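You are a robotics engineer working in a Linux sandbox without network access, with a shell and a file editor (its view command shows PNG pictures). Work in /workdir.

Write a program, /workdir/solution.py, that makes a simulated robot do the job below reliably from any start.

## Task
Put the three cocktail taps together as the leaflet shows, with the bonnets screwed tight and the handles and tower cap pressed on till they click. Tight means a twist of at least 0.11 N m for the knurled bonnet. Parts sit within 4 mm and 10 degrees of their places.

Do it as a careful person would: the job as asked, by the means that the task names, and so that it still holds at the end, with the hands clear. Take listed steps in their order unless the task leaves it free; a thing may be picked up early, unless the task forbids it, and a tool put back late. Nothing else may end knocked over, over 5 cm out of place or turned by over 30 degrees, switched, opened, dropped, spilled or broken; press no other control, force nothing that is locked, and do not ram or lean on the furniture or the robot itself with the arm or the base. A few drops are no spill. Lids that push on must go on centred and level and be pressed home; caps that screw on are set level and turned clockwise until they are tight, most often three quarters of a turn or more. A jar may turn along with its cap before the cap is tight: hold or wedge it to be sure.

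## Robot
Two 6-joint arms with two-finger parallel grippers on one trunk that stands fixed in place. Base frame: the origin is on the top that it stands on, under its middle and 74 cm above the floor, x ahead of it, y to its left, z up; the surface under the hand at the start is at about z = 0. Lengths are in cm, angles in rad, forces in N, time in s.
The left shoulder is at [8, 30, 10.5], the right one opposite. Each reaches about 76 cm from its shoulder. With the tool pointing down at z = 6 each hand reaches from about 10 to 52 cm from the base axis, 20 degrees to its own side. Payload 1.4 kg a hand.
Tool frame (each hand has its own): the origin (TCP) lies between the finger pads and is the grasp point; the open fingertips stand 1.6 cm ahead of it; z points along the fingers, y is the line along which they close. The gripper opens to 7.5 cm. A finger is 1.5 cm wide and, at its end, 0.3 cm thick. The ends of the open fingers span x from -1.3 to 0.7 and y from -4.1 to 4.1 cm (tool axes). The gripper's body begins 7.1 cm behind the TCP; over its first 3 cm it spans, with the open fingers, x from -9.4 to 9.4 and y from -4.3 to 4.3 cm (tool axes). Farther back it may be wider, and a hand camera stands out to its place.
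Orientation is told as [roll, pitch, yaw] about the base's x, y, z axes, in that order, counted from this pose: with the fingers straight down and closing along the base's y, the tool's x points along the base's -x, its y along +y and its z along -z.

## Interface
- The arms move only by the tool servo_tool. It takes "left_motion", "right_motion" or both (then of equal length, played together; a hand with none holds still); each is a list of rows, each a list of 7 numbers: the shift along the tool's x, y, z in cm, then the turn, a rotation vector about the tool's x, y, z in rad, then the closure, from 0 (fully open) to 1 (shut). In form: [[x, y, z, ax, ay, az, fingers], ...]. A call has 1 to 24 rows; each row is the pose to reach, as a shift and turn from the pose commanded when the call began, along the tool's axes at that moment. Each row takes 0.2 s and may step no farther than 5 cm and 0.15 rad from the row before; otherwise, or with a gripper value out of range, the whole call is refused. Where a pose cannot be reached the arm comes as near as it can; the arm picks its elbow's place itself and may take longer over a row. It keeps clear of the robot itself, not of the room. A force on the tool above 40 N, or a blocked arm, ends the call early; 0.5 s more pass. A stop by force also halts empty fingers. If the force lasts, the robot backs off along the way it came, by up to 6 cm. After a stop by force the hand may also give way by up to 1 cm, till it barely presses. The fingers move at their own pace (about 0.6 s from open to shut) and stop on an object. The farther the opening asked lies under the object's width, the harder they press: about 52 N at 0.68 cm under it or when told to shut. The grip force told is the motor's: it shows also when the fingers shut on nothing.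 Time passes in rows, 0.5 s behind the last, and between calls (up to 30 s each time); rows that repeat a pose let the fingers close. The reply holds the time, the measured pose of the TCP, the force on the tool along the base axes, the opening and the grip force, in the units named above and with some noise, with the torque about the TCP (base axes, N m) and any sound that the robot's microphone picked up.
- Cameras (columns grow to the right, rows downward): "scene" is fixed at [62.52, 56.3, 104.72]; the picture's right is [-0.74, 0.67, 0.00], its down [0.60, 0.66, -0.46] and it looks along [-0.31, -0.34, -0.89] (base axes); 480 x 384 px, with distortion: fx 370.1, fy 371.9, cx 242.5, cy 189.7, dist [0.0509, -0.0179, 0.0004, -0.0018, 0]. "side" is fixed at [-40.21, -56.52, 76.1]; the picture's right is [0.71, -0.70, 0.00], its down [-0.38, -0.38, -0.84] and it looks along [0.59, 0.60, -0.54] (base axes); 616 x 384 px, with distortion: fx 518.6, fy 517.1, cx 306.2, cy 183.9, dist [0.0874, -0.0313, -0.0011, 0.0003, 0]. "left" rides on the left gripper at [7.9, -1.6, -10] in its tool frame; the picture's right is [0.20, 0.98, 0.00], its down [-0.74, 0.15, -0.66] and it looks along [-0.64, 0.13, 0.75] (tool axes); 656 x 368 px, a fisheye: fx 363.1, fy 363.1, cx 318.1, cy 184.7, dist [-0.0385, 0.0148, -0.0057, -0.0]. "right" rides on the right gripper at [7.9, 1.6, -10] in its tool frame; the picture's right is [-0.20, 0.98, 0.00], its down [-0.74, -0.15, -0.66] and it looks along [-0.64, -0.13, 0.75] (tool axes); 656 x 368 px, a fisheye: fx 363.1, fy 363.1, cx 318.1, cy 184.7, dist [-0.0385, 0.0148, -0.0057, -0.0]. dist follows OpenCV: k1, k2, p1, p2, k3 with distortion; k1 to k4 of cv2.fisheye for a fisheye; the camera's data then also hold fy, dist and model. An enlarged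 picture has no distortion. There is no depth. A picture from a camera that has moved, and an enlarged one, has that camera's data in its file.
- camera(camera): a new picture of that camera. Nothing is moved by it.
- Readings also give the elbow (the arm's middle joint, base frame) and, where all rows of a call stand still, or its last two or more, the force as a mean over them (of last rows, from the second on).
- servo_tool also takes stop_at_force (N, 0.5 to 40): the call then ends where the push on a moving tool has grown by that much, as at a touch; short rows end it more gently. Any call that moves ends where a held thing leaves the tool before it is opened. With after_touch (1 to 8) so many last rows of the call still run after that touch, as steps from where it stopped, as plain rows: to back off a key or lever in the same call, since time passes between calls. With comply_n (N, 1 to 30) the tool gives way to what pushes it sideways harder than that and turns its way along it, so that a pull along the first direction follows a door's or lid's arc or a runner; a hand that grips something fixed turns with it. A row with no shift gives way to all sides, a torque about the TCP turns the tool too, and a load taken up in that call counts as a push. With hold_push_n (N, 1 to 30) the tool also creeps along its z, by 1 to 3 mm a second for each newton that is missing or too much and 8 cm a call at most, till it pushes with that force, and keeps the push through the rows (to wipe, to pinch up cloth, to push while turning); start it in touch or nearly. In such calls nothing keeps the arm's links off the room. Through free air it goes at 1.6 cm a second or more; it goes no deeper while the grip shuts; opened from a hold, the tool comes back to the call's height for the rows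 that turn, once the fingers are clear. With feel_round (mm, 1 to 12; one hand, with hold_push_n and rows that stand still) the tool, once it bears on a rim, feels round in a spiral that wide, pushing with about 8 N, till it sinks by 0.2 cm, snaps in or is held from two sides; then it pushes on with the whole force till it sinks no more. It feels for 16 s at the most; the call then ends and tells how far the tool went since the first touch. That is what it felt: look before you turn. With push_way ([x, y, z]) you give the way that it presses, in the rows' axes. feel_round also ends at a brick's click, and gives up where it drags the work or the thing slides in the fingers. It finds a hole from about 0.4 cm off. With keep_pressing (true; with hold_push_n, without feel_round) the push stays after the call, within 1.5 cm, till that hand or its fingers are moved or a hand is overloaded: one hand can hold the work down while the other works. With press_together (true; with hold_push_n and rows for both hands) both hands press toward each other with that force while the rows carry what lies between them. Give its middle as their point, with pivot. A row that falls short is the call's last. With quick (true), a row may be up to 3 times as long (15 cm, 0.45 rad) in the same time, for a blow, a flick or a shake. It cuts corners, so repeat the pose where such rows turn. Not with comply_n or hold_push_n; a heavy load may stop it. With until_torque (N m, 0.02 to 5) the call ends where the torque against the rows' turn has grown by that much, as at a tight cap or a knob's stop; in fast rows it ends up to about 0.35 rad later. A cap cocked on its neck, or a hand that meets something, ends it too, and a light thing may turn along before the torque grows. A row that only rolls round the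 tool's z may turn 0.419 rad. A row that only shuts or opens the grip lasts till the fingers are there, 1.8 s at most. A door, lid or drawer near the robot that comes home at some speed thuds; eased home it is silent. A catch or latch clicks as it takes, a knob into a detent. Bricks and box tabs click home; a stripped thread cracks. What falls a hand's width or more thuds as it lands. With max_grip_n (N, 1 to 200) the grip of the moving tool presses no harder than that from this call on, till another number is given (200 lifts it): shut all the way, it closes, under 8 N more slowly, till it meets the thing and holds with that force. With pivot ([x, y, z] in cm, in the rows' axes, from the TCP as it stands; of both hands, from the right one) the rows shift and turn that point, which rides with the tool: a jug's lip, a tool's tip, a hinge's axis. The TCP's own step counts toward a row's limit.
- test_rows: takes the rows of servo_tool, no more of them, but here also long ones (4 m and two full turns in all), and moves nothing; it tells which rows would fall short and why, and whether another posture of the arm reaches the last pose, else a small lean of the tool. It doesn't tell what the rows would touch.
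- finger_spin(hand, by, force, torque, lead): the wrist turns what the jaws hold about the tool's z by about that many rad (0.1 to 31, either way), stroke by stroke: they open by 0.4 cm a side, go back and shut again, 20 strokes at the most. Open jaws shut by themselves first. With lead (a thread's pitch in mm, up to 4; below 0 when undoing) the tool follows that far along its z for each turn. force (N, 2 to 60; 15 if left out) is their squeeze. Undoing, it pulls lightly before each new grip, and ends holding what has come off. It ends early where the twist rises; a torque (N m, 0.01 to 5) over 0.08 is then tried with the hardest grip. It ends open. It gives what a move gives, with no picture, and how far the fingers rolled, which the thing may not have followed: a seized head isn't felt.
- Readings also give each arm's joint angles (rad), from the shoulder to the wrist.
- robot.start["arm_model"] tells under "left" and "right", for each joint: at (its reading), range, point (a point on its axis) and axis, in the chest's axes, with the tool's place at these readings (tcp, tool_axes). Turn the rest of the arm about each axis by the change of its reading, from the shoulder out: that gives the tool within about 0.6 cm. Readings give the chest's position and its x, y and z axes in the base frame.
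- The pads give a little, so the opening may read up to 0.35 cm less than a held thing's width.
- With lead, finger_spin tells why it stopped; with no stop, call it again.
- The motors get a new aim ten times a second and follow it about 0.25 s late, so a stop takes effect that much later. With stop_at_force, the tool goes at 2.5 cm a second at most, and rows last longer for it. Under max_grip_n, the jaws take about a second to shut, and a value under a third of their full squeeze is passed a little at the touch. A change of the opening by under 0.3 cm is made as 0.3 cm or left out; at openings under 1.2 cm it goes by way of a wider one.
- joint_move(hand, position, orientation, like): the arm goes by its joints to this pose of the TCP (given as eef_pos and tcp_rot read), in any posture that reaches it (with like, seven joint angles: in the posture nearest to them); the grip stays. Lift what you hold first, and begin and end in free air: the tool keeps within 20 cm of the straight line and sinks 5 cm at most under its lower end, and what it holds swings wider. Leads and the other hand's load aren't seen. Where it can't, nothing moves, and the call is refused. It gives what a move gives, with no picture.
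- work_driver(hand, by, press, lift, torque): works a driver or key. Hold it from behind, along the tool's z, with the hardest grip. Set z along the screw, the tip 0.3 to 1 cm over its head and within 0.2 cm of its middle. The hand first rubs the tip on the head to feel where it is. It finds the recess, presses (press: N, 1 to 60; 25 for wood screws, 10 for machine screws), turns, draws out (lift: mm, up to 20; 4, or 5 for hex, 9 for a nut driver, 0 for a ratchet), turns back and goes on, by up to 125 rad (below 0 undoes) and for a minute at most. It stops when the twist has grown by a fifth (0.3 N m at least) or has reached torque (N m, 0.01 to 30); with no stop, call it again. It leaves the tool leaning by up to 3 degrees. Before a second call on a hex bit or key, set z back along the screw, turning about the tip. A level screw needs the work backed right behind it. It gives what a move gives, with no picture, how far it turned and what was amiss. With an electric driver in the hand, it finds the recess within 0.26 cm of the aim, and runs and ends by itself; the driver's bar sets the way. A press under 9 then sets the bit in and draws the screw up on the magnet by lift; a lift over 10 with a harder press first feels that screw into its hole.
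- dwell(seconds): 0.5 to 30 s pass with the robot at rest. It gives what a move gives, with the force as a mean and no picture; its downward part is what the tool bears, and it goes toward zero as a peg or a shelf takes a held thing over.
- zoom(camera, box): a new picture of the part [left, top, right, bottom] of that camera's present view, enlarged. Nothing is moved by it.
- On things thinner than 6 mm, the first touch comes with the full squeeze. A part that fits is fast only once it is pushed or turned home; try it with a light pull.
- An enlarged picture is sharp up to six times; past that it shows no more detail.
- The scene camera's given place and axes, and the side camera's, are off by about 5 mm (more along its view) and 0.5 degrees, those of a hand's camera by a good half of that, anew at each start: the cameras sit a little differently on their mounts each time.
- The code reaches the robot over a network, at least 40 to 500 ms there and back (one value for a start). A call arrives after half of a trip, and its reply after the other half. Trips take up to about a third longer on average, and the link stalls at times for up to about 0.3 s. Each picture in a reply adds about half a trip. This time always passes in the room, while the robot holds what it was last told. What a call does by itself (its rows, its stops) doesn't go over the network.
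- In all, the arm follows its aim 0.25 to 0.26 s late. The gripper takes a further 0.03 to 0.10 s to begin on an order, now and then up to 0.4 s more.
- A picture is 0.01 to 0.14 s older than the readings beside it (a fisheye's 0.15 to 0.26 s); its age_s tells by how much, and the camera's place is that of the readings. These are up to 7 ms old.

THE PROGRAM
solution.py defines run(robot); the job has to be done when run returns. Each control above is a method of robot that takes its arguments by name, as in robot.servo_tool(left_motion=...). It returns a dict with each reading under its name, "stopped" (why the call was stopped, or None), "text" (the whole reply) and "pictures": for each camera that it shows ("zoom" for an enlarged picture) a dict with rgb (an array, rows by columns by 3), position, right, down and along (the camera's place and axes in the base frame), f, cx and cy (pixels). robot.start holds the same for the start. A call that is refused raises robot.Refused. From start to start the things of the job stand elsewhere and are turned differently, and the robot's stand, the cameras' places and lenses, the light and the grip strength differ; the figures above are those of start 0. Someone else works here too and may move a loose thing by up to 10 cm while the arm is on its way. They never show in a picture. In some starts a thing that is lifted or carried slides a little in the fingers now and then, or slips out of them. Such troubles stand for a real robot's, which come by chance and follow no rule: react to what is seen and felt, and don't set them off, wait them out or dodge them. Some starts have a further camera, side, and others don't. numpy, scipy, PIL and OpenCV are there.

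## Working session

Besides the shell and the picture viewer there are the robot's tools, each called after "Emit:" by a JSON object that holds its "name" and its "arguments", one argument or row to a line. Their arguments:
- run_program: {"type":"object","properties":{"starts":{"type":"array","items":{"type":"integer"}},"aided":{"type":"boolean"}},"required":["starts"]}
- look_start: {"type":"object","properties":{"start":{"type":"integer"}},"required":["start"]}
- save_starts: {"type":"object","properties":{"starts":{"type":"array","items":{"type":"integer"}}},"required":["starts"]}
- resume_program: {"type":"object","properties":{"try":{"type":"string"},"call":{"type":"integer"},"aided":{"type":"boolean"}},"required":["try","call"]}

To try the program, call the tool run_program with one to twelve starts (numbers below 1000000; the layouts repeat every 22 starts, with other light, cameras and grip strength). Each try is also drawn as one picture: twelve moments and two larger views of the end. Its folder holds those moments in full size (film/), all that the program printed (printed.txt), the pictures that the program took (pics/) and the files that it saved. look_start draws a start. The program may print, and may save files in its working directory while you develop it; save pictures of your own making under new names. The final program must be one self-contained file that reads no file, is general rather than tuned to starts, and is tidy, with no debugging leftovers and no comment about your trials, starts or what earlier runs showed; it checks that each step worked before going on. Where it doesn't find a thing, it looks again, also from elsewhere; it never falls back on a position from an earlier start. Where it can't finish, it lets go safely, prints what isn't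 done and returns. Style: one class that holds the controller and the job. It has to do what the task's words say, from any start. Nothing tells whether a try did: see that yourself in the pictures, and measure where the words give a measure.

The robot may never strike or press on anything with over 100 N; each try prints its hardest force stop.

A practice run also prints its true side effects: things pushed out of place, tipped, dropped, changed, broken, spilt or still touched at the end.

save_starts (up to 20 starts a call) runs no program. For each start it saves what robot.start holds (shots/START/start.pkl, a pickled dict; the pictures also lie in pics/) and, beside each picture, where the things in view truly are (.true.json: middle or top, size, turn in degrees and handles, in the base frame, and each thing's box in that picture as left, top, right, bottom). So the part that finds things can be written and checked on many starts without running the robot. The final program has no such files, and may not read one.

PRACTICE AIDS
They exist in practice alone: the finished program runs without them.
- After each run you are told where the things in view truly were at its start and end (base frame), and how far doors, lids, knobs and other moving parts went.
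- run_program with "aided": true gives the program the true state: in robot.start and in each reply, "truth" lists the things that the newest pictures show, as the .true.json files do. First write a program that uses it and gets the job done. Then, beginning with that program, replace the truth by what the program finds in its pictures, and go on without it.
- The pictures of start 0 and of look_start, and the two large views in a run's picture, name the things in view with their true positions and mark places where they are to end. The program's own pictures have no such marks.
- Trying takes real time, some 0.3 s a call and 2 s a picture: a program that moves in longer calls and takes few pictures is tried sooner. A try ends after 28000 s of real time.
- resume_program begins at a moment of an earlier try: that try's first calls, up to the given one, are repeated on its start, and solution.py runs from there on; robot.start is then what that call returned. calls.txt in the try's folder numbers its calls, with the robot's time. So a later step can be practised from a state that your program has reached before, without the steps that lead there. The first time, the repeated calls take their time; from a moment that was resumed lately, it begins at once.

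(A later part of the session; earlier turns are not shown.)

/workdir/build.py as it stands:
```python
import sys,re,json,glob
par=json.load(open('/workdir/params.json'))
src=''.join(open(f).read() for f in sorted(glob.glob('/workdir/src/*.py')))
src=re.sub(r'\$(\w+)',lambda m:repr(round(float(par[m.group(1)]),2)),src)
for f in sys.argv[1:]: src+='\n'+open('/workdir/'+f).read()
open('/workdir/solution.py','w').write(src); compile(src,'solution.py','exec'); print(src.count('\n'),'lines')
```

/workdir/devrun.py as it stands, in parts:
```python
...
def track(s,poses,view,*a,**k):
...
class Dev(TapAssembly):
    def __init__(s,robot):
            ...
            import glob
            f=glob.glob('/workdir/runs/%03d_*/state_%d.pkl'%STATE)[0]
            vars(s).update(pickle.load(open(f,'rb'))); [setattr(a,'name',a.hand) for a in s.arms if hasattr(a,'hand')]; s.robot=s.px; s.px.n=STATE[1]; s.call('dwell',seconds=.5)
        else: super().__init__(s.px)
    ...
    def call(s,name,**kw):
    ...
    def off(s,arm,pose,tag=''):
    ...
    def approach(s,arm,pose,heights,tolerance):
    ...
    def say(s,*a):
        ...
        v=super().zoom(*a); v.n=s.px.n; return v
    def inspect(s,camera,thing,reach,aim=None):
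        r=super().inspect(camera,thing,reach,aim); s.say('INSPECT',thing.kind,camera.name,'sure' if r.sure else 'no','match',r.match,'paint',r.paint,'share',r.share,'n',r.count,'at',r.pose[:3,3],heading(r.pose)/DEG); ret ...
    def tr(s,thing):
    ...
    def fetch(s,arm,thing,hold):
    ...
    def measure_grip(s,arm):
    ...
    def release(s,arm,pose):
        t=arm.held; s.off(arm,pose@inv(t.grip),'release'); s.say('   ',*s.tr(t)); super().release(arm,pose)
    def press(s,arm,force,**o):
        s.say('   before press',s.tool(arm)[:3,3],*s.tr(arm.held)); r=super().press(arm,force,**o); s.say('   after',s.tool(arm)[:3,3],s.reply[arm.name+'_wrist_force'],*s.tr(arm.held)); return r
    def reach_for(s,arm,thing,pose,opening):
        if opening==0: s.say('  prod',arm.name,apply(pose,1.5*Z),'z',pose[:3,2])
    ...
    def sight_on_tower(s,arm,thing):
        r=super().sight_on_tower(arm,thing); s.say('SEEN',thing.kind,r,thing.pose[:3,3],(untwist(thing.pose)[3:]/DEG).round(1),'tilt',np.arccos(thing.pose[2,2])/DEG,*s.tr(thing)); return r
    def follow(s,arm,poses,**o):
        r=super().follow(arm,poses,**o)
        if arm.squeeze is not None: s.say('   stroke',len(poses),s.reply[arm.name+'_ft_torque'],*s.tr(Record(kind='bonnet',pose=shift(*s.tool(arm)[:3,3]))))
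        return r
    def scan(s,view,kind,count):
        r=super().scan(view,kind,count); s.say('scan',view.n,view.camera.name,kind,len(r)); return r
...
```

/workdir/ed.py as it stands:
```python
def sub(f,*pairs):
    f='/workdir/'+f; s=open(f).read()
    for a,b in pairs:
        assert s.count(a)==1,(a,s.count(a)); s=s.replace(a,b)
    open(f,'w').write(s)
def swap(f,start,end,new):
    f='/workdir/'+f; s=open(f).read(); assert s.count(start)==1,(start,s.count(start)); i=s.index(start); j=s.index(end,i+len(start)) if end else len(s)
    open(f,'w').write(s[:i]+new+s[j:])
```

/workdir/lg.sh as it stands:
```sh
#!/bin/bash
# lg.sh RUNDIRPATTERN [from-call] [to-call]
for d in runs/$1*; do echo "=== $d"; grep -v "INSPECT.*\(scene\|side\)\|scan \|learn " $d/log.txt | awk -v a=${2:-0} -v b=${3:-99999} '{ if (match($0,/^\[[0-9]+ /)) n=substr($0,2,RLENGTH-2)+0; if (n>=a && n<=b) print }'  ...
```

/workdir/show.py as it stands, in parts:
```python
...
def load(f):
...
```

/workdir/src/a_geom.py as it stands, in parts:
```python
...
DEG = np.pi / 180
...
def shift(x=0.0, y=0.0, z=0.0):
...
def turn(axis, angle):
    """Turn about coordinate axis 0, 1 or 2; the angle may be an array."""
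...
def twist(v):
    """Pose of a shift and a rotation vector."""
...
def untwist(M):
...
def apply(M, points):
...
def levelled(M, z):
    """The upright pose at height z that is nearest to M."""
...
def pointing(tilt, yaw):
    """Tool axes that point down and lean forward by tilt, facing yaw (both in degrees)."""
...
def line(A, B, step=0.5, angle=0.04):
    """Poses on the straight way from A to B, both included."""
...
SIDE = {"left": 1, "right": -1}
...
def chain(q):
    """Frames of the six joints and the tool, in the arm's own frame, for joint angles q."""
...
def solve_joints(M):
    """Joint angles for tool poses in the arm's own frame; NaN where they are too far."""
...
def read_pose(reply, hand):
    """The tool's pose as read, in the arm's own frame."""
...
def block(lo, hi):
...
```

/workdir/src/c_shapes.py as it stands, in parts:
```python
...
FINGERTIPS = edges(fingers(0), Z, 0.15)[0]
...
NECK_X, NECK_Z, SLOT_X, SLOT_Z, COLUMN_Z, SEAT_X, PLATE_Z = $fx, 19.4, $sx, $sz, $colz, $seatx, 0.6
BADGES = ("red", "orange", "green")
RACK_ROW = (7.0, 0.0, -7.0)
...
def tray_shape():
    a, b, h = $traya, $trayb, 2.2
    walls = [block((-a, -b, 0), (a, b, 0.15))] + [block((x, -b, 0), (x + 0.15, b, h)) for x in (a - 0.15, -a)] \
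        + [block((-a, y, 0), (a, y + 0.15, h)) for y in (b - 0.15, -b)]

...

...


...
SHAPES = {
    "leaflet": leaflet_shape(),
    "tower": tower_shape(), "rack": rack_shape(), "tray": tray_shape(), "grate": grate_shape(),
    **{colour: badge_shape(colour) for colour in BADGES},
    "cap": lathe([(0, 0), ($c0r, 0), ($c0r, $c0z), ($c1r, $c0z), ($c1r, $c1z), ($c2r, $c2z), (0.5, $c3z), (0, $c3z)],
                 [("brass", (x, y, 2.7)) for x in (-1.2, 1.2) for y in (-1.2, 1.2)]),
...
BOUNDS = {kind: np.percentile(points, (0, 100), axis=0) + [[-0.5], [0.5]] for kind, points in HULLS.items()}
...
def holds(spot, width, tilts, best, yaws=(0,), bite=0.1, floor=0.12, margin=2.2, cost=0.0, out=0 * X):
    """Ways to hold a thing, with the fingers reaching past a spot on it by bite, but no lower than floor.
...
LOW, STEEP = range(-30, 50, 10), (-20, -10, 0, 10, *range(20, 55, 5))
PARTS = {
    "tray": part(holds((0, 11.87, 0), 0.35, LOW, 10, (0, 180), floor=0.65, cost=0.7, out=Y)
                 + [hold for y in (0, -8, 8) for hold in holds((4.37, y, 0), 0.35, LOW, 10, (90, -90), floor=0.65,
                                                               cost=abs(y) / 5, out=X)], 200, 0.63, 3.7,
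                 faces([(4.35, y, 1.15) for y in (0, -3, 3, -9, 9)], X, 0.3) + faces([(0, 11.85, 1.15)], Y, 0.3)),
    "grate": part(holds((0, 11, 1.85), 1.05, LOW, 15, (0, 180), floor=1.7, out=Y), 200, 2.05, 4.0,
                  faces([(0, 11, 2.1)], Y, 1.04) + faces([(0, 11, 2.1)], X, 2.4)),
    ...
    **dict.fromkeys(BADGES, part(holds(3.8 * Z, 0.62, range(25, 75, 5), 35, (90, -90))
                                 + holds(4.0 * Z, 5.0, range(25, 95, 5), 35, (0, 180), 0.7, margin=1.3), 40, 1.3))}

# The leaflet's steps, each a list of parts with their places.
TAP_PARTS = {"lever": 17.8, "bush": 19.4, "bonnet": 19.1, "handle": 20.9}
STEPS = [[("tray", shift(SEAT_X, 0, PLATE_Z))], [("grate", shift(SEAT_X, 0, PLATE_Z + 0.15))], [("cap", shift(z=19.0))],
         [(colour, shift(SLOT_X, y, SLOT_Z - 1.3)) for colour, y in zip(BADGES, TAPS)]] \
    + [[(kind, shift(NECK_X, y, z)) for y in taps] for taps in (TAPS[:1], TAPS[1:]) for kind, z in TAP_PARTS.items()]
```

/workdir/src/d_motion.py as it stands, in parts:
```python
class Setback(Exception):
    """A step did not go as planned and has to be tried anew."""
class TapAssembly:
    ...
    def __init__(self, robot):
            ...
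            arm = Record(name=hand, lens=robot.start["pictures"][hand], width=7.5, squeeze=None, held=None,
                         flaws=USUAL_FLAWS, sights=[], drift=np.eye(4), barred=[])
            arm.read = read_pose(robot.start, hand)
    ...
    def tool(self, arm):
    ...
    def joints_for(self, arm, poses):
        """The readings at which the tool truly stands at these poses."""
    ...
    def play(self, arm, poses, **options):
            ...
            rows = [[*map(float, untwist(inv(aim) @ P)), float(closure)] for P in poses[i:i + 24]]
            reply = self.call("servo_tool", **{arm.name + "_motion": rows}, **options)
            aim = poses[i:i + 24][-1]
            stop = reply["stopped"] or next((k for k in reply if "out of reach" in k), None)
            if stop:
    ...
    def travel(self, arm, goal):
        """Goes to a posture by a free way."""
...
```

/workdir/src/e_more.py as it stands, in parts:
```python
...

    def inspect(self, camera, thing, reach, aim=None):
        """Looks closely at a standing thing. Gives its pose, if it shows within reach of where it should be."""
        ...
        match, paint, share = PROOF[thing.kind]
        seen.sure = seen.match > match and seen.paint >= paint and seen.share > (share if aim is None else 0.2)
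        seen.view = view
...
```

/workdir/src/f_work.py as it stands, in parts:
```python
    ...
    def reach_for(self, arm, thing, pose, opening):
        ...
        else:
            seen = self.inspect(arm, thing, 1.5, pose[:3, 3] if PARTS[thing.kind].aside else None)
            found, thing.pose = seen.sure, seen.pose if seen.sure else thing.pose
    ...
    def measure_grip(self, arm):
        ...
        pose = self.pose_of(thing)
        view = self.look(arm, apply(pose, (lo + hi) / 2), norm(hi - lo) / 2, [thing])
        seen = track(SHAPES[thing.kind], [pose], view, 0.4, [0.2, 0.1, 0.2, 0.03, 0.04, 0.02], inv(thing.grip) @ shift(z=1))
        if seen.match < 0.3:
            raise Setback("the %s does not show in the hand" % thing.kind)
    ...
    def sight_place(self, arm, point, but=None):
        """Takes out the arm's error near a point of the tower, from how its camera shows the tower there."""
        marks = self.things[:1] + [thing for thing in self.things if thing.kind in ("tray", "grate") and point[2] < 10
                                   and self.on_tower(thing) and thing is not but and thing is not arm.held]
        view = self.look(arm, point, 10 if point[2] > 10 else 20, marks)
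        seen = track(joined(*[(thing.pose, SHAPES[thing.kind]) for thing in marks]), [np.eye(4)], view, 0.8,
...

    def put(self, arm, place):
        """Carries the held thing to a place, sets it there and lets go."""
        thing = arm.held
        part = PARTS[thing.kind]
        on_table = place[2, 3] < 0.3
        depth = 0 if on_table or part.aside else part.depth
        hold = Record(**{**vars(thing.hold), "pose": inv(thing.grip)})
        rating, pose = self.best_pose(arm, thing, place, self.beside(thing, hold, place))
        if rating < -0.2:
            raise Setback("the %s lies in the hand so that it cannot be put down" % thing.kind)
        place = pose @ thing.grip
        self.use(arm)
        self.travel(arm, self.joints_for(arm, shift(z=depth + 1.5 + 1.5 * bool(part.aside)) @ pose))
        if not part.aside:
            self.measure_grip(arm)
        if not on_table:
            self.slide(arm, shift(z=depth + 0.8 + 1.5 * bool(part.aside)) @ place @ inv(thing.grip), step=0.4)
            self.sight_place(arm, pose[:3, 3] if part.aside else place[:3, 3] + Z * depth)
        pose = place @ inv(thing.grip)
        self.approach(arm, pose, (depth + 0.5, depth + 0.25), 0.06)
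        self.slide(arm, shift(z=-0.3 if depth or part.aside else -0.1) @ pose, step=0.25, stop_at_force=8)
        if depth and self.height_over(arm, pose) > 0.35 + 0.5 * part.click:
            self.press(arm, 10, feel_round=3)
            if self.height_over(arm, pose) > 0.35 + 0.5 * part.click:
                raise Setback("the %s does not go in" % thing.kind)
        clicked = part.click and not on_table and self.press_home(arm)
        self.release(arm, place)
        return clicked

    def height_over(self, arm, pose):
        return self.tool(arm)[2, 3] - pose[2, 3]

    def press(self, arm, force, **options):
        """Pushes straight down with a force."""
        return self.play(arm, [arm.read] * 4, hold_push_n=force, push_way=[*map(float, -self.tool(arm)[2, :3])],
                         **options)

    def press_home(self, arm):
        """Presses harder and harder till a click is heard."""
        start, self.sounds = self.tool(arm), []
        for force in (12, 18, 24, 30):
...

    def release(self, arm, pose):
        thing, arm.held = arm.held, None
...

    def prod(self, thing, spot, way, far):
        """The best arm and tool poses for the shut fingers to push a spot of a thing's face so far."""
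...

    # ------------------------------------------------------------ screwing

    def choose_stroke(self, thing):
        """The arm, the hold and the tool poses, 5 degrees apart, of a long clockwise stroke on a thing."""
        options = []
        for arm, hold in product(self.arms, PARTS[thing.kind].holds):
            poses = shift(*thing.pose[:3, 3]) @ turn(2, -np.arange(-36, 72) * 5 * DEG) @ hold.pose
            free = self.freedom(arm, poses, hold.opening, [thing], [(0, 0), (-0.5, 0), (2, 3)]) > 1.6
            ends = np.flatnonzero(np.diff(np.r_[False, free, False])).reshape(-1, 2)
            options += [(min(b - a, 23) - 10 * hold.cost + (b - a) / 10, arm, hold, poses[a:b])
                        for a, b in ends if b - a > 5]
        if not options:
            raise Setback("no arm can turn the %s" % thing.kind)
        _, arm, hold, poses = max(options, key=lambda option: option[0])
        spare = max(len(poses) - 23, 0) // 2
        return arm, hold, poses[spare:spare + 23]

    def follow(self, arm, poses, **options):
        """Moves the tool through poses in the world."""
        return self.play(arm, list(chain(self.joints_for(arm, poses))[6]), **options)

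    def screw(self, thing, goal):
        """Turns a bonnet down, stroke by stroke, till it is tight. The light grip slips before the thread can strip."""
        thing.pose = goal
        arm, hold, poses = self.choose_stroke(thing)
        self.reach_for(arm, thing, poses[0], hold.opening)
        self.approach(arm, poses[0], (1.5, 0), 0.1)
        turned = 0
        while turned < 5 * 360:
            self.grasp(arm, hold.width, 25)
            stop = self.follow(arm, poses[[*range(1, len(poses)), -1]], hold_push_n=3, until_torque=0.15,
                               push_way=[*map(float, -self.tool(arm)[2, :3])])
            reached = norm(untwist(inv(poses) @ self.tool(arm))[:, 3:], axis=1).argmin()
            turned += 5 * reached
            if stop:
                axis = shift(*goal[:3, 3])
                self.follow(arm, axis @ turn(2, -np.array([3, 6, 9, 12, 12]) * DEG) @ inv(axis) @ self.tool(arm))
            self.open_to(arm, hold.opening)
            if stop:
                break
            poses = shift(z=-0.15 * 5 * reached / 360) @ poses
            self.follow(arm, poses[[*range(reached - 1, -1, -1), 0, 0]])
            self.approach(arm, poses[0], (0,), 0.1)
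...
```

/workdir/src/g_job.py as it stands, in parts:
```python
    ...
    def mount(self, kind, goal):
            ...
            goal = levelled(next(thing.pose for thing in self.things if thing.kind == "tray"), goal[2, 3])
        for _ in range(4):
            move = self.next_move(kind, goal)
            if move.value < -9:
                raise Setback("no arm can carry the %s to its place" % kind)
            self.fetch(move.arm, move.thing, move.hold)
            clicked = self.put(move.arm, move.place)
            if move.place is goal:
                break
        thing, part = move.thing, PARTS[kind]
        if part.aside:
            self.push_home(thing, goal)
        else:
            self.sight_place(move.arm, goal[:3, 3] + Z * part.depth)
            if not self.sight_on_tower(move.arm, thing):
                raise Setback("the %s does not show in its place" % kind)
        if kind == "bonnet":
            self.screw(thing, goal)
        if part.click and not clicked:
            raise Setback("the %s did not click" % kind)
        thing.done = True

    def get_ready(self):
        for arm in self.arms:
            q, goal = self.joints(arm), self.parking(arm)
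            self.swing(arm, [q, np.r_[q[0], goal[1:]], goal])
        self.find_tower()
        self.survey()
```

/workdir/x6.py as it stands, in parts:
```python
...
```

```bash
cd /workdir; cat > k1.py <<'E'
from dev import *
def jac(q):
    F=chain(q); p=F[6][:3,3]
    ax=[F[i][:3,a] for i,a in enumerate((2,1,1,1,0,2))]
    return np.array([np.r_[np.cross(a,p-F[i][:3,3])/100,a] for i,a in enumerate(ax)]).T
for run in ('025_start0','025_start6'):
    L=pickle.load(open('runs/'+run+'/log.pkl','rb'))
    last={}; rows=[]
    for n,name,kw,r in L['log']:
        if 't' not in r: continue
        for h in SIDE:
            q=solve_joints(read_pose(r,h)); tau=jac(q).T@np.r_[r[h+'_wrist_force'],r[h+'_ft_torque']]
            m=kw.get(h+'_motion')
            if m and h in last and not r['stopped'] and not any(k in kw for k in('hold_push_n',)) and len(m)>=3 and m[-1]==m[-2]:
                q0,t0=last[h]; qa=solve_joints(chain(q0)[6]@twist(m[-1][:6]))
                if norm(m[-1][:3])<3: rows.append(np.r_[qa-q,tau-t0])
            last[h]=q,tau
    R=np.array(rows); R=R[~np.isnan(R).any(1)]
    print(run,len(R))
    for j in range(6):
        a,b=R[:,j],R[:,6+j]; k=(a@b)/(a@a); print(j,'K',round(k,1),'inv',round((b@b)/(a@b),1),'corr',round(np.corrcoef(a,b)[0,1],2),'dq deg',np.round(np.percentile(a,(5,50,95))/DEG,2),'tau',np.round(np.percentile(b,(5,95)),2))
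E
python3 k1.py
```

```text
025_start0 184
0 K 11.4 inv 1778.8 corr 0.08 dq deg [-0.29  0.    0.22] tau [-0.65  0.66]
1 K -37.2 inv -616.4 corr -0.25 dq deg [-0.34 -0.03  0.35] tau [-0.94  0.97]
2 K -12.5 inv -1598.8 corr -0.09 dq deg [-0.85 -0.    0.59] tau [-1.87  1.84]
3 K 15.7 inv 646.4 corr 0.16 dq deg [-0.51 -0.    0.89] tau [-1.2   1.27]
4 K 2.0 inv 645.3 corr 0.05 dq deg [-0.44  0.    0.35] tau [-0.23  0.23]
5 K -4.9 inv -37.7 corr -0.36 dq deg [-1.16 -0.    0.37] tau [-0.16  0.17]
025_start6 146
0 K 13.8 inv 2605.4 corr 0.07 dq deg [-0.26 -0.02  0.21] tau [-0.62  0.58]
1 K -18.9 inv -1072.6 corr -0.12 dq deg [-0.34  0.03  0.5 ] tau [-1.07  0.92]
2 K 21.9 inv 584.0 corr 0.19 dq deg [-1.16 -0.05  0.45] tau [-1.94  2.1 ]
3 K -14.7 inv -901.3 corr -0.13 dq deg [-0.52  0.06  0.86] tau [-1.65  1.94]
4 K 0.9 inv 2903.4 corr 0.02 dq deg [-0.42 -0.04  0.36] tau [-0.27  0.31]
5 K -4.7 inv -64.7 corr -0.27 dq deg [-0.99 -0.04  0.35] tau [-0.19  0.19]
```

```bash
cd /workdir; python3 show.py r025_start0 c3 w500 409 411 310
```

```text
(no output)
```

View /workdir/view/a.png

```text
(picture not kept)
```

```bash
cd /workdir; cp -r src old/src_025; cat > e1.py <<'E'
from ed import sub, swap
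sub('src/c_shapes.py',
 ('"grate": part(holds((0, 11, 1.85), 1.05, LOW, 15, (0, 180), floor=1.7, out=Y), 200, 2.05, 4.0,','"grate": part(holds((0, 11, 1.85), 1.05, LOW, 15, (0, 180), floor=1.7, out=Y), 200, 1.8, 4.0,'),
 ('[("grate", shift(SEAT_X, 0, PLATE_Z + 0.15))]','[("grate", shift(SEAT_X, 0, 1.0))]'),
 ('shift(SLOT_X, y, SLOT_Z - 1.3))','shift(SLOT_X, y, 18.6))'),
 ('margin=1.3), 40, 1.3))}','margin=1.3), 40, 1.4))}'),
 ('walls = [block((-a, -b, 0), (a, b, 0.15))]','walls = [block((-a, -b, 0), (a, b, 0.15))]'),
 ('"bonnet": 19.1, "handle": 20.9}','"bonnet": 19.1, "handle": 20.9}\nTHREAD = 0.5        # how far a bonnet sinks as it is screwed down'),
)
sub('src/d_motion.py',
 ('''            reply = self.call("servo_tool", **{arm.name + "_motion": rows}, **options)
''','''            reply = self.call("servo_tool", **{arm.name + "_motion": rows}, **options)
            arm.aim = arm.aim @ twist(rows[-1][:6])
'''),
 ('drift=np.eye(4), barred=[])','drift=np.eye(4), barred=[], aim=np.eye(4))'))
sub('src/e_more.py',
 ('''    def inspect(self, camera, thing, reach, aim=None):''','''    def inspect(self, camera, thing, reach, aim=None, known=False):'''),
 ('''seen.sure = seen.match > match and seen.paint >= paint and seen.share > (share if aim is None else 0.2)''',
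  '''seen.sure = seen.match > match - 0.05 and seen.share > 0.2 if known \\
            else seen.match > match and seen.paint >= paint and seen.share > share'''))
sub('src/f_work.py',
 ('pose[:3, 3] if PARTS[thing.kind].aside else None)','pose[:3, 3] if PARTS[thing.kind].aside else None, True)'),
 ('''        view = self.look(arm, apply(pose, (lo + hi) / 2), norm(hi - lo) / 2, [thing])
        seen = track(SHAPES[thing.kind], [pose], view, 0.4, [0.2, 0.1, 0.2, 0.03, 0.04, 0.02], inv(thing.grip) @ shift(z=1))
''','''        view = self.look(arm, apply(pose, (lo + hi) / 2), norm(hi - lo) / 2 + 0.5, [thing])
        seen = track(SHAPES[thing.kind], [shift(z=-sunk) @ pose for sunk in np.arange(0, min(hi[2] / 3, 2), 0.4)], view, 0.4,
                     [0.2, 0.1, 0.2, 0.03, 0.04, 0.02], inv(thing.grip) @ shift(z=1))
'''),
 ('''        marks = self.things[:1] + [thing for thing in self.things if thing.kind in ("tray", "grate") and point[2] < 10
                                   and self.on_tower(thing) and thing is not but and thing is not arm.held]
''','''        marks = self.things[:1] + [thing for thing in self.things if self.on_tower(thing) and thing is not but
                                   and thing is not arm.held and (thing.done if point[2] > 10 else thing.kind in FLAT)]
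'''))
sub('src/c_shapes.py',('BADGES = ("red", "orange", "green")','BADGES, FLAT = ("red", "orange", "green"), ("tray", "grate")'))
swap('src/f_work.py','    def put(self, arm, place):','    def release(self, arm, pose):','''    def put(self, arm, place):
        """Carries the held thing to a place, sets it there and lets go."""
        thing = arm.held
        part = PARTS[thing.kind]
        on_table = place[2, 3] < 0.3
        depth = 0 if on_table or part.aside else part.depth
        hold = Record(**{**vars(thing.hold), "pose": inv(thing.grip)})
        rating, pose = self.best_pose(arm, thing, place, self.beside(thing, hold, place))
        if rating < -0.2:
            raise Setback("the %s lies in the hand so that it cannot be put down" % thing.kind)
        place = pose @ thing.grip
        self.use(arm)
        self.travel(arm, self.joints_for(arm, shift(z=depth + 2.2 + bool(part.aside)) @ pose))
        for _ in range(3):
            if not part.aside:
                self.measure_grip(arm)
            pose = place @ inv(thing.grip)
            if not on_table:
                self.slide(arm, shift(z=depth + 0.8 + 1.5 * bool(part.aside)) @ pose, step=0.4)
                self.sight_place(arm, pose[:3, 3] if part.aside else place[:3, 3] + Z * depth)
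            self.approach(arm, pose, (depth + 0.5, depth + 0.25), 0.06)
            if self.lower(arm, pose, 0.35 + 0.3 * part.click if depth else 1.5):
                return self.release(arm, place)
            self.slide(arm, shift(z=depth + 1.5) @ pose, step=0.4)
        raise Setback("the %s does not go in" % thing.kind)

    def lower(self, arm, pose, tolerance):
        """Lowers the held thing till it bears. On a rim it feels round for the hole. Gives whether it got down."""
        for radius in (0.2, 0.35, 0):
            self.slide(arm, shift(z=-0.3) @ pose, step=0.25, stop_at_force=8)
            height = self.tool(arm)[2, 3] - pose[2, 3]
            if height < tolerance or not radius:
                return height < tolerance
            for k in np.linspace(0, 1, 24)[None]:
                spiral = radius * np.minimum(k / 0.7, (1 - k) / 0.15).clip(0, 1) * np.exp(6j * np.pi * k)
                self.follow(arm, np.array([shift(p.real, p.imag, height - 0.35) @ pose for p in spiral]))
            pose = shift(*(self.tool(arm) - pose)[:2, 3]) @ pose

    def press_home(self, thing):
        """Presses on a thing's top with the shut fingers, harder and harder, till it clicks."""
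        prod = self.prod(thing, Z * (BOUNDS[thing.kind][1, 2] - 0.5), -Z, 0, 75 if thing.kind == "handle" else 20)
        arm = prod.arm
        pose = self.reach_for(arm, thing, prod.begin, 0)
        self.approach(arm, pose, (0.5, 0), 0.1)
        slack, rest = arm.aim, self.push(arm)
        for _ in range(16):
            if self.clicked() or self.push(arm) - rest > 31:
                break
            self.slide(arm, shift(z=self.tool(arm)[2, 3] - pose[2, 3] - 0.45) @ pose)
        self.play(arm, line(arm.read, arm.read @ inv(arm.aim) @ slack)[1:])
        self.withdraw(arm)
        if not self.clicked():
            raise Setback("the %s did not click" % thing.kind)

    def push(self, arm):
        """How hard the tool seems to press down."""
        return self.reply[arm.name + "_wrist_force"][2]

    def clicked(self):
        return any("snap" in sound or "click" in sound for sound in self.sounds)

''')
swap('src/f_work.py','    def prod(self, thing, spot, way, far):','    # ------------------------------------------------------------ screwing','''    def prod(self, thing, spot, way, far, best=15):
        """The best arm and tool poses, with about the best tilt, for the shut fingers to push a spot on a thing so far."""
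        spot, way = apply(thing.pose, spot), levelled(thing.pose, 0)[:3, :3] @ way
        tilt, yaw, roll = np.mgrid[-20:90:10, 0:360:15, -30:31:15].reshape(3, -1)
        begin = pointing(tilt, yaw) @ turn(0, roll * DEG)
        skin = FINGERTIPS @ np.swapaxes(begin[:, :3, :3], 1, 2)
        lowest = skin[..., 2].min(1)
        ahead = np.where(skin[..., 2] < lowest[:, None] + 1.05, skin @ way, -9)
        first = ahead > ahead.max(1, keepdims=True) - 0.03
        touch = (skin * first[..., None]).sum(1) / first.sum(1)[:, None]
        begin[:, :3, 3] = spot - 0.6 * way - np.c_[touch[:, :2], lowest]
        end = shift(*(0.6 + far) * way) @ begin
        free = np.array([np.minimum(self.freedom(arm, begin, 0, [], [(0, 0), (2.5, 0), (2, 3)]),
                                    self.freedom(arm, end, 0, [thing], [(0, 0), (2, 3)])) for arm in self.arms])
        value = np.where(free > 0, free - (touch[:, 2] - lowest) - (np.abs(tilt - best) + np.abs(roll)) / 60, -99)
        i, j = np.unravel_index(value.argmax(), value.shape)
        return Record(value=value.max(), arm=self.arms[i], begin=begin[j], end=end[j], way=way)

''')
swap('src/f_work.py','    def choose_stroke(self, thing):',None,'''    def choose_stroke(self, thing):
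        """The arm, the hold and the tool poses, a step apart, of a long clockwise stroke on a thing."""
        options = []
        for arm, hold in product(self.arms, PARTS[thing.kind].holds):
            poses = shift(*thing.pose[:3, 3]) @ turn(2, -np.arange(-24, 48) * STROKE_STEP) @ hold.pose
            free = self.freedom(arm, poses, hold.opening, [thing], [(0, 0), (-THREAD, 0), (2, 3)]) > 1.6
            ends = np.flatnonzero(np.diff(np.r_[False, free, False])).reshape(-1, 2)
            options += [(min(b - a, 21) - 4 * hold.cost + (b - a) / 10, arm, hold, poses[a:b])
                        for a, b in ends if b - a > 4]
        if not options:
            raise Setback("no arm can turn the %s" % thing.kind)
        _, arm, hold, poses = max(options, key=lambda option: option[0])
        spare = max(len(poses) - 21, 0) // 2
        return arm, hold, poses[spare:spare + 21]

    def follow(self, arm, poses, **options):
        """Moves the tool through poses in the world."""
        return self.play(arm, list(chain(self.joints_for(arm, poses))[6]), **options)

    def stroke(self, arm, poses, axis):
        """Turns the gripped bonnet through these tool poses. Gives how many it got through, and whether it is tight."""
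        stop = self.follow(arm, poses[[*range(1, len(poses)), -1]], hold_push_n=3, until_torque=0.15,
                           push_way=[*map(float, -self.tool(arm)[2, :3])])
        steps = norm(untwist(inv(poses) @ self.tool(arm))[:, 3:], axis=1).argmin()
        if not stop or steps > len(poses) - 3:
            return steps, False
        slack = arm.aim
        self.follow(arm, axis @ turn(2, -np.array([3, 6, 9, 12, 12, 12]) * DEG) @ inv(axis) @ self.tool(arm))
        force, torque = (self.stand[:3, :3] @ self.reply[arm.name + key] for key in ("_wrist_force", "_ft_torque"))
        torque += np.cross(self.tool(arm)[:3, 3] - axis[:3, 3], force) / 100
        return steps, torque[2] > 0.2

    def screw(self, thing, goal):
        """Turns a bonnet down till two strokes running find it tight. The light grip slips before the thread can strip."""
        arm, hold, poses = self.choose_stroke(thing)
        self.reach_for(arm, thing, poses[0], hold.opening)
        self.approach(arm, poses[0], (1.5, 0), 0.1)
        turned = firm = 0
        while firm < 2 and turned < 5 * 360 * DEG:
            self.grasp(arm, hold.width, 25)
            steps, tight = self.stroke(arm, poses, shift(*goal[:3, 3]))
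            firm = (firm + 1) * tight
            turned += STROKE_STEP * max(steps, 2)
            poses = shift(z=-THREAD * steps * STROKE_STEP / (3.3 * 360 * DEG)) @ poses
            arm.width, arm.squeeze = hold.opening, None
            self.follow(arm, np.array([self.tool(arm)] * 2 + list(poses[[*range(steps - 1, -1, -1), 0, 0]])))
            self.approach(arm, poses[0], (0,), 0.15)
        self.withdraw(arm)
        thing.pose = shift(z=-THREAD) @ goal
        self.sight_place(arm, goal[:3, 3])
        if firm < 2 or not self.sight_on_tower(arm, thing) or thing.pose[2, 3] > goal[2, 3] - THREAD / 2:
            raise Setback("the bonnet did not go down tight")
''')
sub('src/c_shapes.py',('THREAD = 0.5        # how far a bonnet sinks as it is screwed down','THREAD = 0.5        # how far a bonnet sinks as it is screwed down\nSTROKE_STEP = 7.5 * DEG'))
swap('src/g_job.py','        for _ in range(4):\n            move = self.next_move','    def get_ready','''        for _ in range(4):
            move = self.next_move(kind, goal)
            if move.value < -9:
                raise Setback("no arm can carry the %s to its place" % kind)
            self.fetch(move.arm, move.thing, move.hold)
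            self.sounds = []
            self.put(move.arm, move.place)
            if move.place is goal:
                break
        thing, part = move.thing, PARTS[kind]
        if part.aside:
            self.push_home(thing, goal)
        else:
            self.sight_place(move.arm, goal[:3, 3] + Z * part.depth)
            if not self.sight_on_tower(move.arm, thing):
                raise Setback("the %s does not show in its place" % kind)
            thing.pose = goal
        if kind == "bonnet":
            self.screw(thing, goal)
        if part.click and not self.clicked():
            self.press_home(thing)
        if not part.aside:
            thing.pose = shift(z=-THREAD * (kind == "bonnet")) @ goal
        thing.done = True

''')
sub('devrun.py',
 ('''    def press(s,arm,force,**o):
        s.say('   before press',s.tool(arm)[:3,3],*s.tr(arm.held)); r=super().press(arm,force,**o); s.say('   after',s.tool(arm)[:3,3],s.reply[arm.name+'_wrist_force'],*s.tr(arm.held)); return r
''','''    def press_home(s,thing):
        s.pressing=thing
        try: super().press_home(thing)
        finally: s.pressing=None; s.say('pressed',*s.tr(thing))
    def slide(s,arm,goal,*a,**k):
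        r=super().slide(arm,goal,*a,**k)
        if getattr(s,'pressing',None) or k.get('stop_at_force') and arm.held: s.off(arm,goal,'  low'); s.say('       ',s.tool(arm)[:3,3],*s.tr(arm.held or s.pressing))
        return r
    def stroke(s,arm,poses,axis):
        r=super().stroke(arm,poses,axis); s.say('   stroke',len(poses),r,s.reply[arm.name+'_ft_torque'],*s.tr(Record(kind='bonnet',pose=shift(*s.tool(arm)[:3,3])))); return r
'''),
 ('''    def follow(s,arm,poses,**o):
        r=super().follow(arm,poses,**o)
        if arm.squeeze is not None: s.say('   stroke',len(poses),s.reply[arm.name+'_ft_torque'],*s.tr(Record(kind='bonnet',pose=shift(*s.tool(arm)[:3,3]))))
        return r
''',''),
 ('def inspect(s,camera,thing,reach,aim=None):\n        r=super().inspect(camera,thing,reach,aim);','def inspect(s,camera,thing,*a):\n        r=super().inspect(camera,thing,*a);'),
 ("[setattr(a,'name',a.hand) for a in s.arms if hasattr(a,'hand')]; s.robot","[vars(a).setdefault('aim',np.eye(4)) for a in s.arms]; s.robot"))
E
python3 e1.py; sed -i '1i STATE=(25,298)' x6.py; sed -i "s#runs/%03d_\*/state_%d.pkl'%STATE#runs/%03d_*/state_%d.pkl'%STATE#" devrun.py; ls runs/025_*/state_298.pkl; python3 build.py devrun.py x6.py
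```

```text
runs/025_start0/state_298.pkl
1716 lines
```

```bash
cd /workdir; cat > e1.py <<'E'
from ed import sub, swap
sub('src/f_work.py',
 ('        slack = arm.aim\n        self.follow(arm, axis @','        self.follow(arm, axis @'),
 ('''        """Moves the tool through poses in the world."""
        return self.play(arm, list(chain(self.joints_for(arm, poses))[6]), **options)''','''        """Moves the tool through poses in the world, once the fingers are where they should be."""
        return self.play(arm, [arm.read, *chain(self.joints_for(arm, poses))[6]], **options)'''),
 ('np.array([self.tool(arm)] * 2 + list(poses[[*range(steps - 1, -1, -1), 0, 0]])))','poses[[*range(steps - 1, -1, -1), 0, 0]])'),
 ('''            for k in np.linspace(0, 1, 24)[None]:
                spiral = radius * np.minimum(k / 0.7, (1 - k) / 0.15).clip(0, 1) * np.exp(6j * np.pi * k)
                self.follow(arm, np.array([shift(p.real, p.imag, height - 0.35) @ pose for p in spiral]))
''','''            k = np.linspace(0, 1, 23)
            spiral = radius * np.minimum(k / 0.7, (1 - k) / 0.15).clip(0, 1) * np.exp(6j * np.pi * k)
            self.follow(arm, np.array([shift(p.real, p.imag, height - 0.35) @ pose for p in spiral]))
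'''))
E
python3 e1.py; python3 build.py devrun.py x6.py
```

```text
1715 lines
```

Emit:
{"name": "resume_program", "arguments": {
  "try": "025_start0",
  "call": 298,
  "aided": true
}}

```text
start 0: the program ran to its end; ended at 594 s after 25 calls; force stops 0; side effects: none; picture: runs/026_start0/film.png
truly, at the start (base frame, cm): drip tray middle [20.8, 38.8, 1.1], turned -96.0 degrees; drip grate middle [36.8, 38.4, 1.6], turned -93.0 degrees; negroni badge middle [45.1, -16.4, 4.7], turned -86.0 degrees; valve lever middle [39.4, -9.7, 2.8], turned -86.0 degrees; nylon bush middle [10.6, 6.1, 0.5], turned -78.0 degrees; spritz badge middle [45.5, -23.3, 4.7], turned -86.0 degrees; valve lever middle [39.9, -16.7, 2.8], turned -86.0 degrees; nylon bush middle [11.7, -4.3, 0.5], turned -94.0 degrees; mojito badge middle [44.6, -9.4, 4.7], turned -86.0 degrees; valve lever middle [40.4, -23.7, 2.8], turned -86.0 degrees; nylon bush middle [13.5, -18.1, 0.5], turned -116.0 degrees; tower cap middle [47.0, 30.5, 1.5], turned -90.0 degrees; knurled bonnet middle [30.3, -15.0, 1.1], turned -70.0 degrees; tap handle middle [49.8, -9.0, 5.5], turned -86.0 degrees; knurled bonnet middle [15.4, -22.5, 1.1], turned -93.0 degrees; tap handle middle [50.3, -16.0, 5.5], turned -86.0 degrees
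truly, at the end (base frame, cm): drip tray middle [27.4, 10.4, 1.7], turned 90.0 degrees; drip grate middle [27.5, 10.5, 2.6], turned -89.0 degrees; negroni badge middle [34.5, 18.3, 21.9], turned -91.0 degrees; valve lever middle [29.3, 18.3, 20.1], turned -95.0 degrees; nylon bush middle [10.6, 6.1, 0.5], turned -78.0 degrees; spritz badge middle [34.5, 10.5, 21.9], turned -90.0 degrees; valve lever middle [39.9, -16.7, 2.8], turned -86.0 degrees; nylon bush middle [29.3, 18.3, 19.9], turned -28.0 degrees; mojito badge middle [34.6, 2.7, 21.9], turned -91.0 degrees; valve lever middle [40.3, -23.7, 2.8], turned -86.0 degrees; nylon bush middle [13.5, -18.1, 0.5], turned -116.0 degrees; tower cap middle [39.3, 10.5, 20.5], turned -120.0 degrees; knurled bonnet middle [29.3, 18.3, 20.2], turned -38.0 degrees; tap handle middle [49.8, -9.0, 5.5], turned -86.0 degrees; knurled bonnet middle [15.4, -22.5, 1.1], turned -93.0 degrees; tap handle middle [50.3, -16.0, 5.5], turned -86.0 degrees
                     ~~~~~~~^^^^^^^^^^^
  File "solution.py", line 1582, in mount
    self.screw(thing, goal)
    ~~~~~~~~~~^^^^^^^^^^^^^
  File "solution.py", line 1518, in screw
    self.reach_for(arm, thing, poses[0], hold.opening)
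    ~~~~~~~~~~~~~~^^^^^^^^^^^^^^^^^^^^^^^^^^^^^^^^^^^^
  File "solution.py", line 1673, in reach_for
    return super().reach_for(arm,thing,pose,opening)
           ~~~~~~~~~~~~~~~~~^^^^^^^^^^^^^^^^^^^^^^^^
  File "solution.py", line 1247, in reach_for
    raise Setback("the %s is not where it was" % thing.kind)
<run_path>.Setback: the bonnet is not where it was

calls 323 real 58
```

```bash
cd /workdir; W=190 ./lg.sh 026_start0 | head -40; python3 - <<'E'
import pickle
L=pickle.load(open('/workdir/runs/026_start0/log.pkl','rb'))
print([e[0] for e in L['log'] if e[1]=='zoom'])
E
```

```text
=== runs/026_start0
[299 547s] STEP bonnet [-10.03 7.8 19.1 ]
[299 547s] fetch bonnet left tilt 25.0 w 2.9 [0. 0. 0.]
[302 554s] INSPECT bonnet left sure match 0.63 paint 1.0 share 1.01 n 303 at [-8.94 -25.73 -0.23] -60.0
[305 560s] approach off mm [0.4 -0.2 0.5] deg [-0.1 -0. 0.1] F [1.9, -2.5, 2.1] T [0.01, 0.08, 0.01] w 5.08 0.0
[307 564s] lifted off mm [0. 0. 0.] deg [-0. -0. -0.] F [0.3, -0.5, -2.5] T [-0.04, 0.02, -0.02] w 2.76 35.6
[309 569s] measure_grip match 0.61 343 moved mm [-0.1 1.3 5.3] deg [-0. -0.1 0. ]
[309 569s] held true [28.8, 18.4, 26.0] [24.9, 27.1] -41.0 1
[311 572s] sight_place match 0.79 822 moved mm [0. -0.2 -0.6] deg [0.1 -0.2 -0. ]
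[313 575s] approach off mm [-0. -0.1 -0.1] deg [-0. -0.2 0.1] F [1.9, -0.4, 1.3] T [-0.02, 0.06, -0.02] w 2.76 36.0
[314 578s] > {'stop_at_force': 8} ["stopped in row 13 (left hand): the force on the tool changed by as much as was asked; the commanded pose now lies on the row's line, as far along as the t
[314 578s] low off mm [1.9 -0.7 15.4] deg [-0.2 -0.5 0.2] F [-1.2, 0.4, -1.1] T [-0.02, -0.04, 0.0] w 2.76 35.4
[314 578s] [-10.22 7.86 22.19] true [29.3, 18.2, 21.5] [20.4, 22.6] -40.0 0
[316 586s] > {'stop_at_force': 8} ["stopped in row 5 (left hand): the force on the tool changed by as much as was asked; the commanded pose now lies on the row's line, as far along as the to
[316 586s] low off mm [-0.3 0.7 5.6] deg [-0.2 -0.4 -0. ] F [-1.4, 0.1, -1.9] T [0.01, -0.02, 0.01] w 2.76 35.1
[316 586s] [-10.39 8. 21.2 ] true [29.1, 18.3, 20.5] [19.4, 21.6] -41.0 0
[316 586s] release off mm [0.2 0.7 2.6] deg [-0.2 -0.4 -0. ] F [-1.4, 0.1, -1.9] T [0.01, -0.02, 0.01] w 2.76 35.1
[316 586s] true [29.1, 18.3, 20.5] [19.4, 21.6] -41.0 0
[319 589s] sight_place match 0.78 846 moved mm [0.9 1.1 -0. ] deg [0. 0.1 0.2]
[320 589s] sight_on_tower match 0.67 316 moved mm [1. -0.3 -5.4] deg [-0.8 -2. -0. ]
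[320 589s] SEEN bonnet True [-9.89 7.76 19.06] [-0.2 -2.2 -30. ] tilt 2.14 true [29.3, 18.3, 20.2] [19.1, 21.3] -38.0 0
[322 594s] sight_place match 0.79 358 moved mm [-0.5 -0.2 0.2] deg [0.2 -0.1 0.2]
[323 594s] sight_on_tower match 0.34 344 moved mm [-0.2 0.6 5.9] deg [-1.9 -3.5 -0. ]
[323 594s] SEEN bonnet False [-10.03 7.8 19.1 ] [0. 0. 0.] tilt 0.0 true [29.3, 18.3, 20.2] [19.1, 21.3] -38.0 0
[323 594s] Traceback (most recent call last):
 File "solution.py", line 1696, in run
 try: experiment(d)
 ~~~~~~~~~~^^^
 File "solution.py", line 1715, in experiment
 d.say('STEP',kind,goal[:3,3]); d.mount(kind,goal); d.checkpoint('done '+kind)
 ~~~~~~~^^^^^^^^^^^
 File "solution.py", line 1582, in mount
 self.screw(thing, goal)
 ~~~~~~~~~~^^^^^^^^^^^^^
 File "solution.py", line 1518, in screw
 self.reach_for(arm, thing, poses[0], hold.opening)
 ~~~~~~~~~~~~~~^^^^^^^^^^^^^^^^^^^^^^^^^^^^^^^^^^^^
 File "solution.py", line 1673, in reach_for
 return super().reach_for(arm,thing,pose,opening)
 ~~~~~~~~~~~~~~~~~^^^^^^^^^^^^^^^^^^^^^^^^
[302, 309, 311, 319, 320, 322, 323]
```

```bash
cd /workdir; python3 show.py r026_start0 c3 w500 309 320 323
```

```text
(no output)
```

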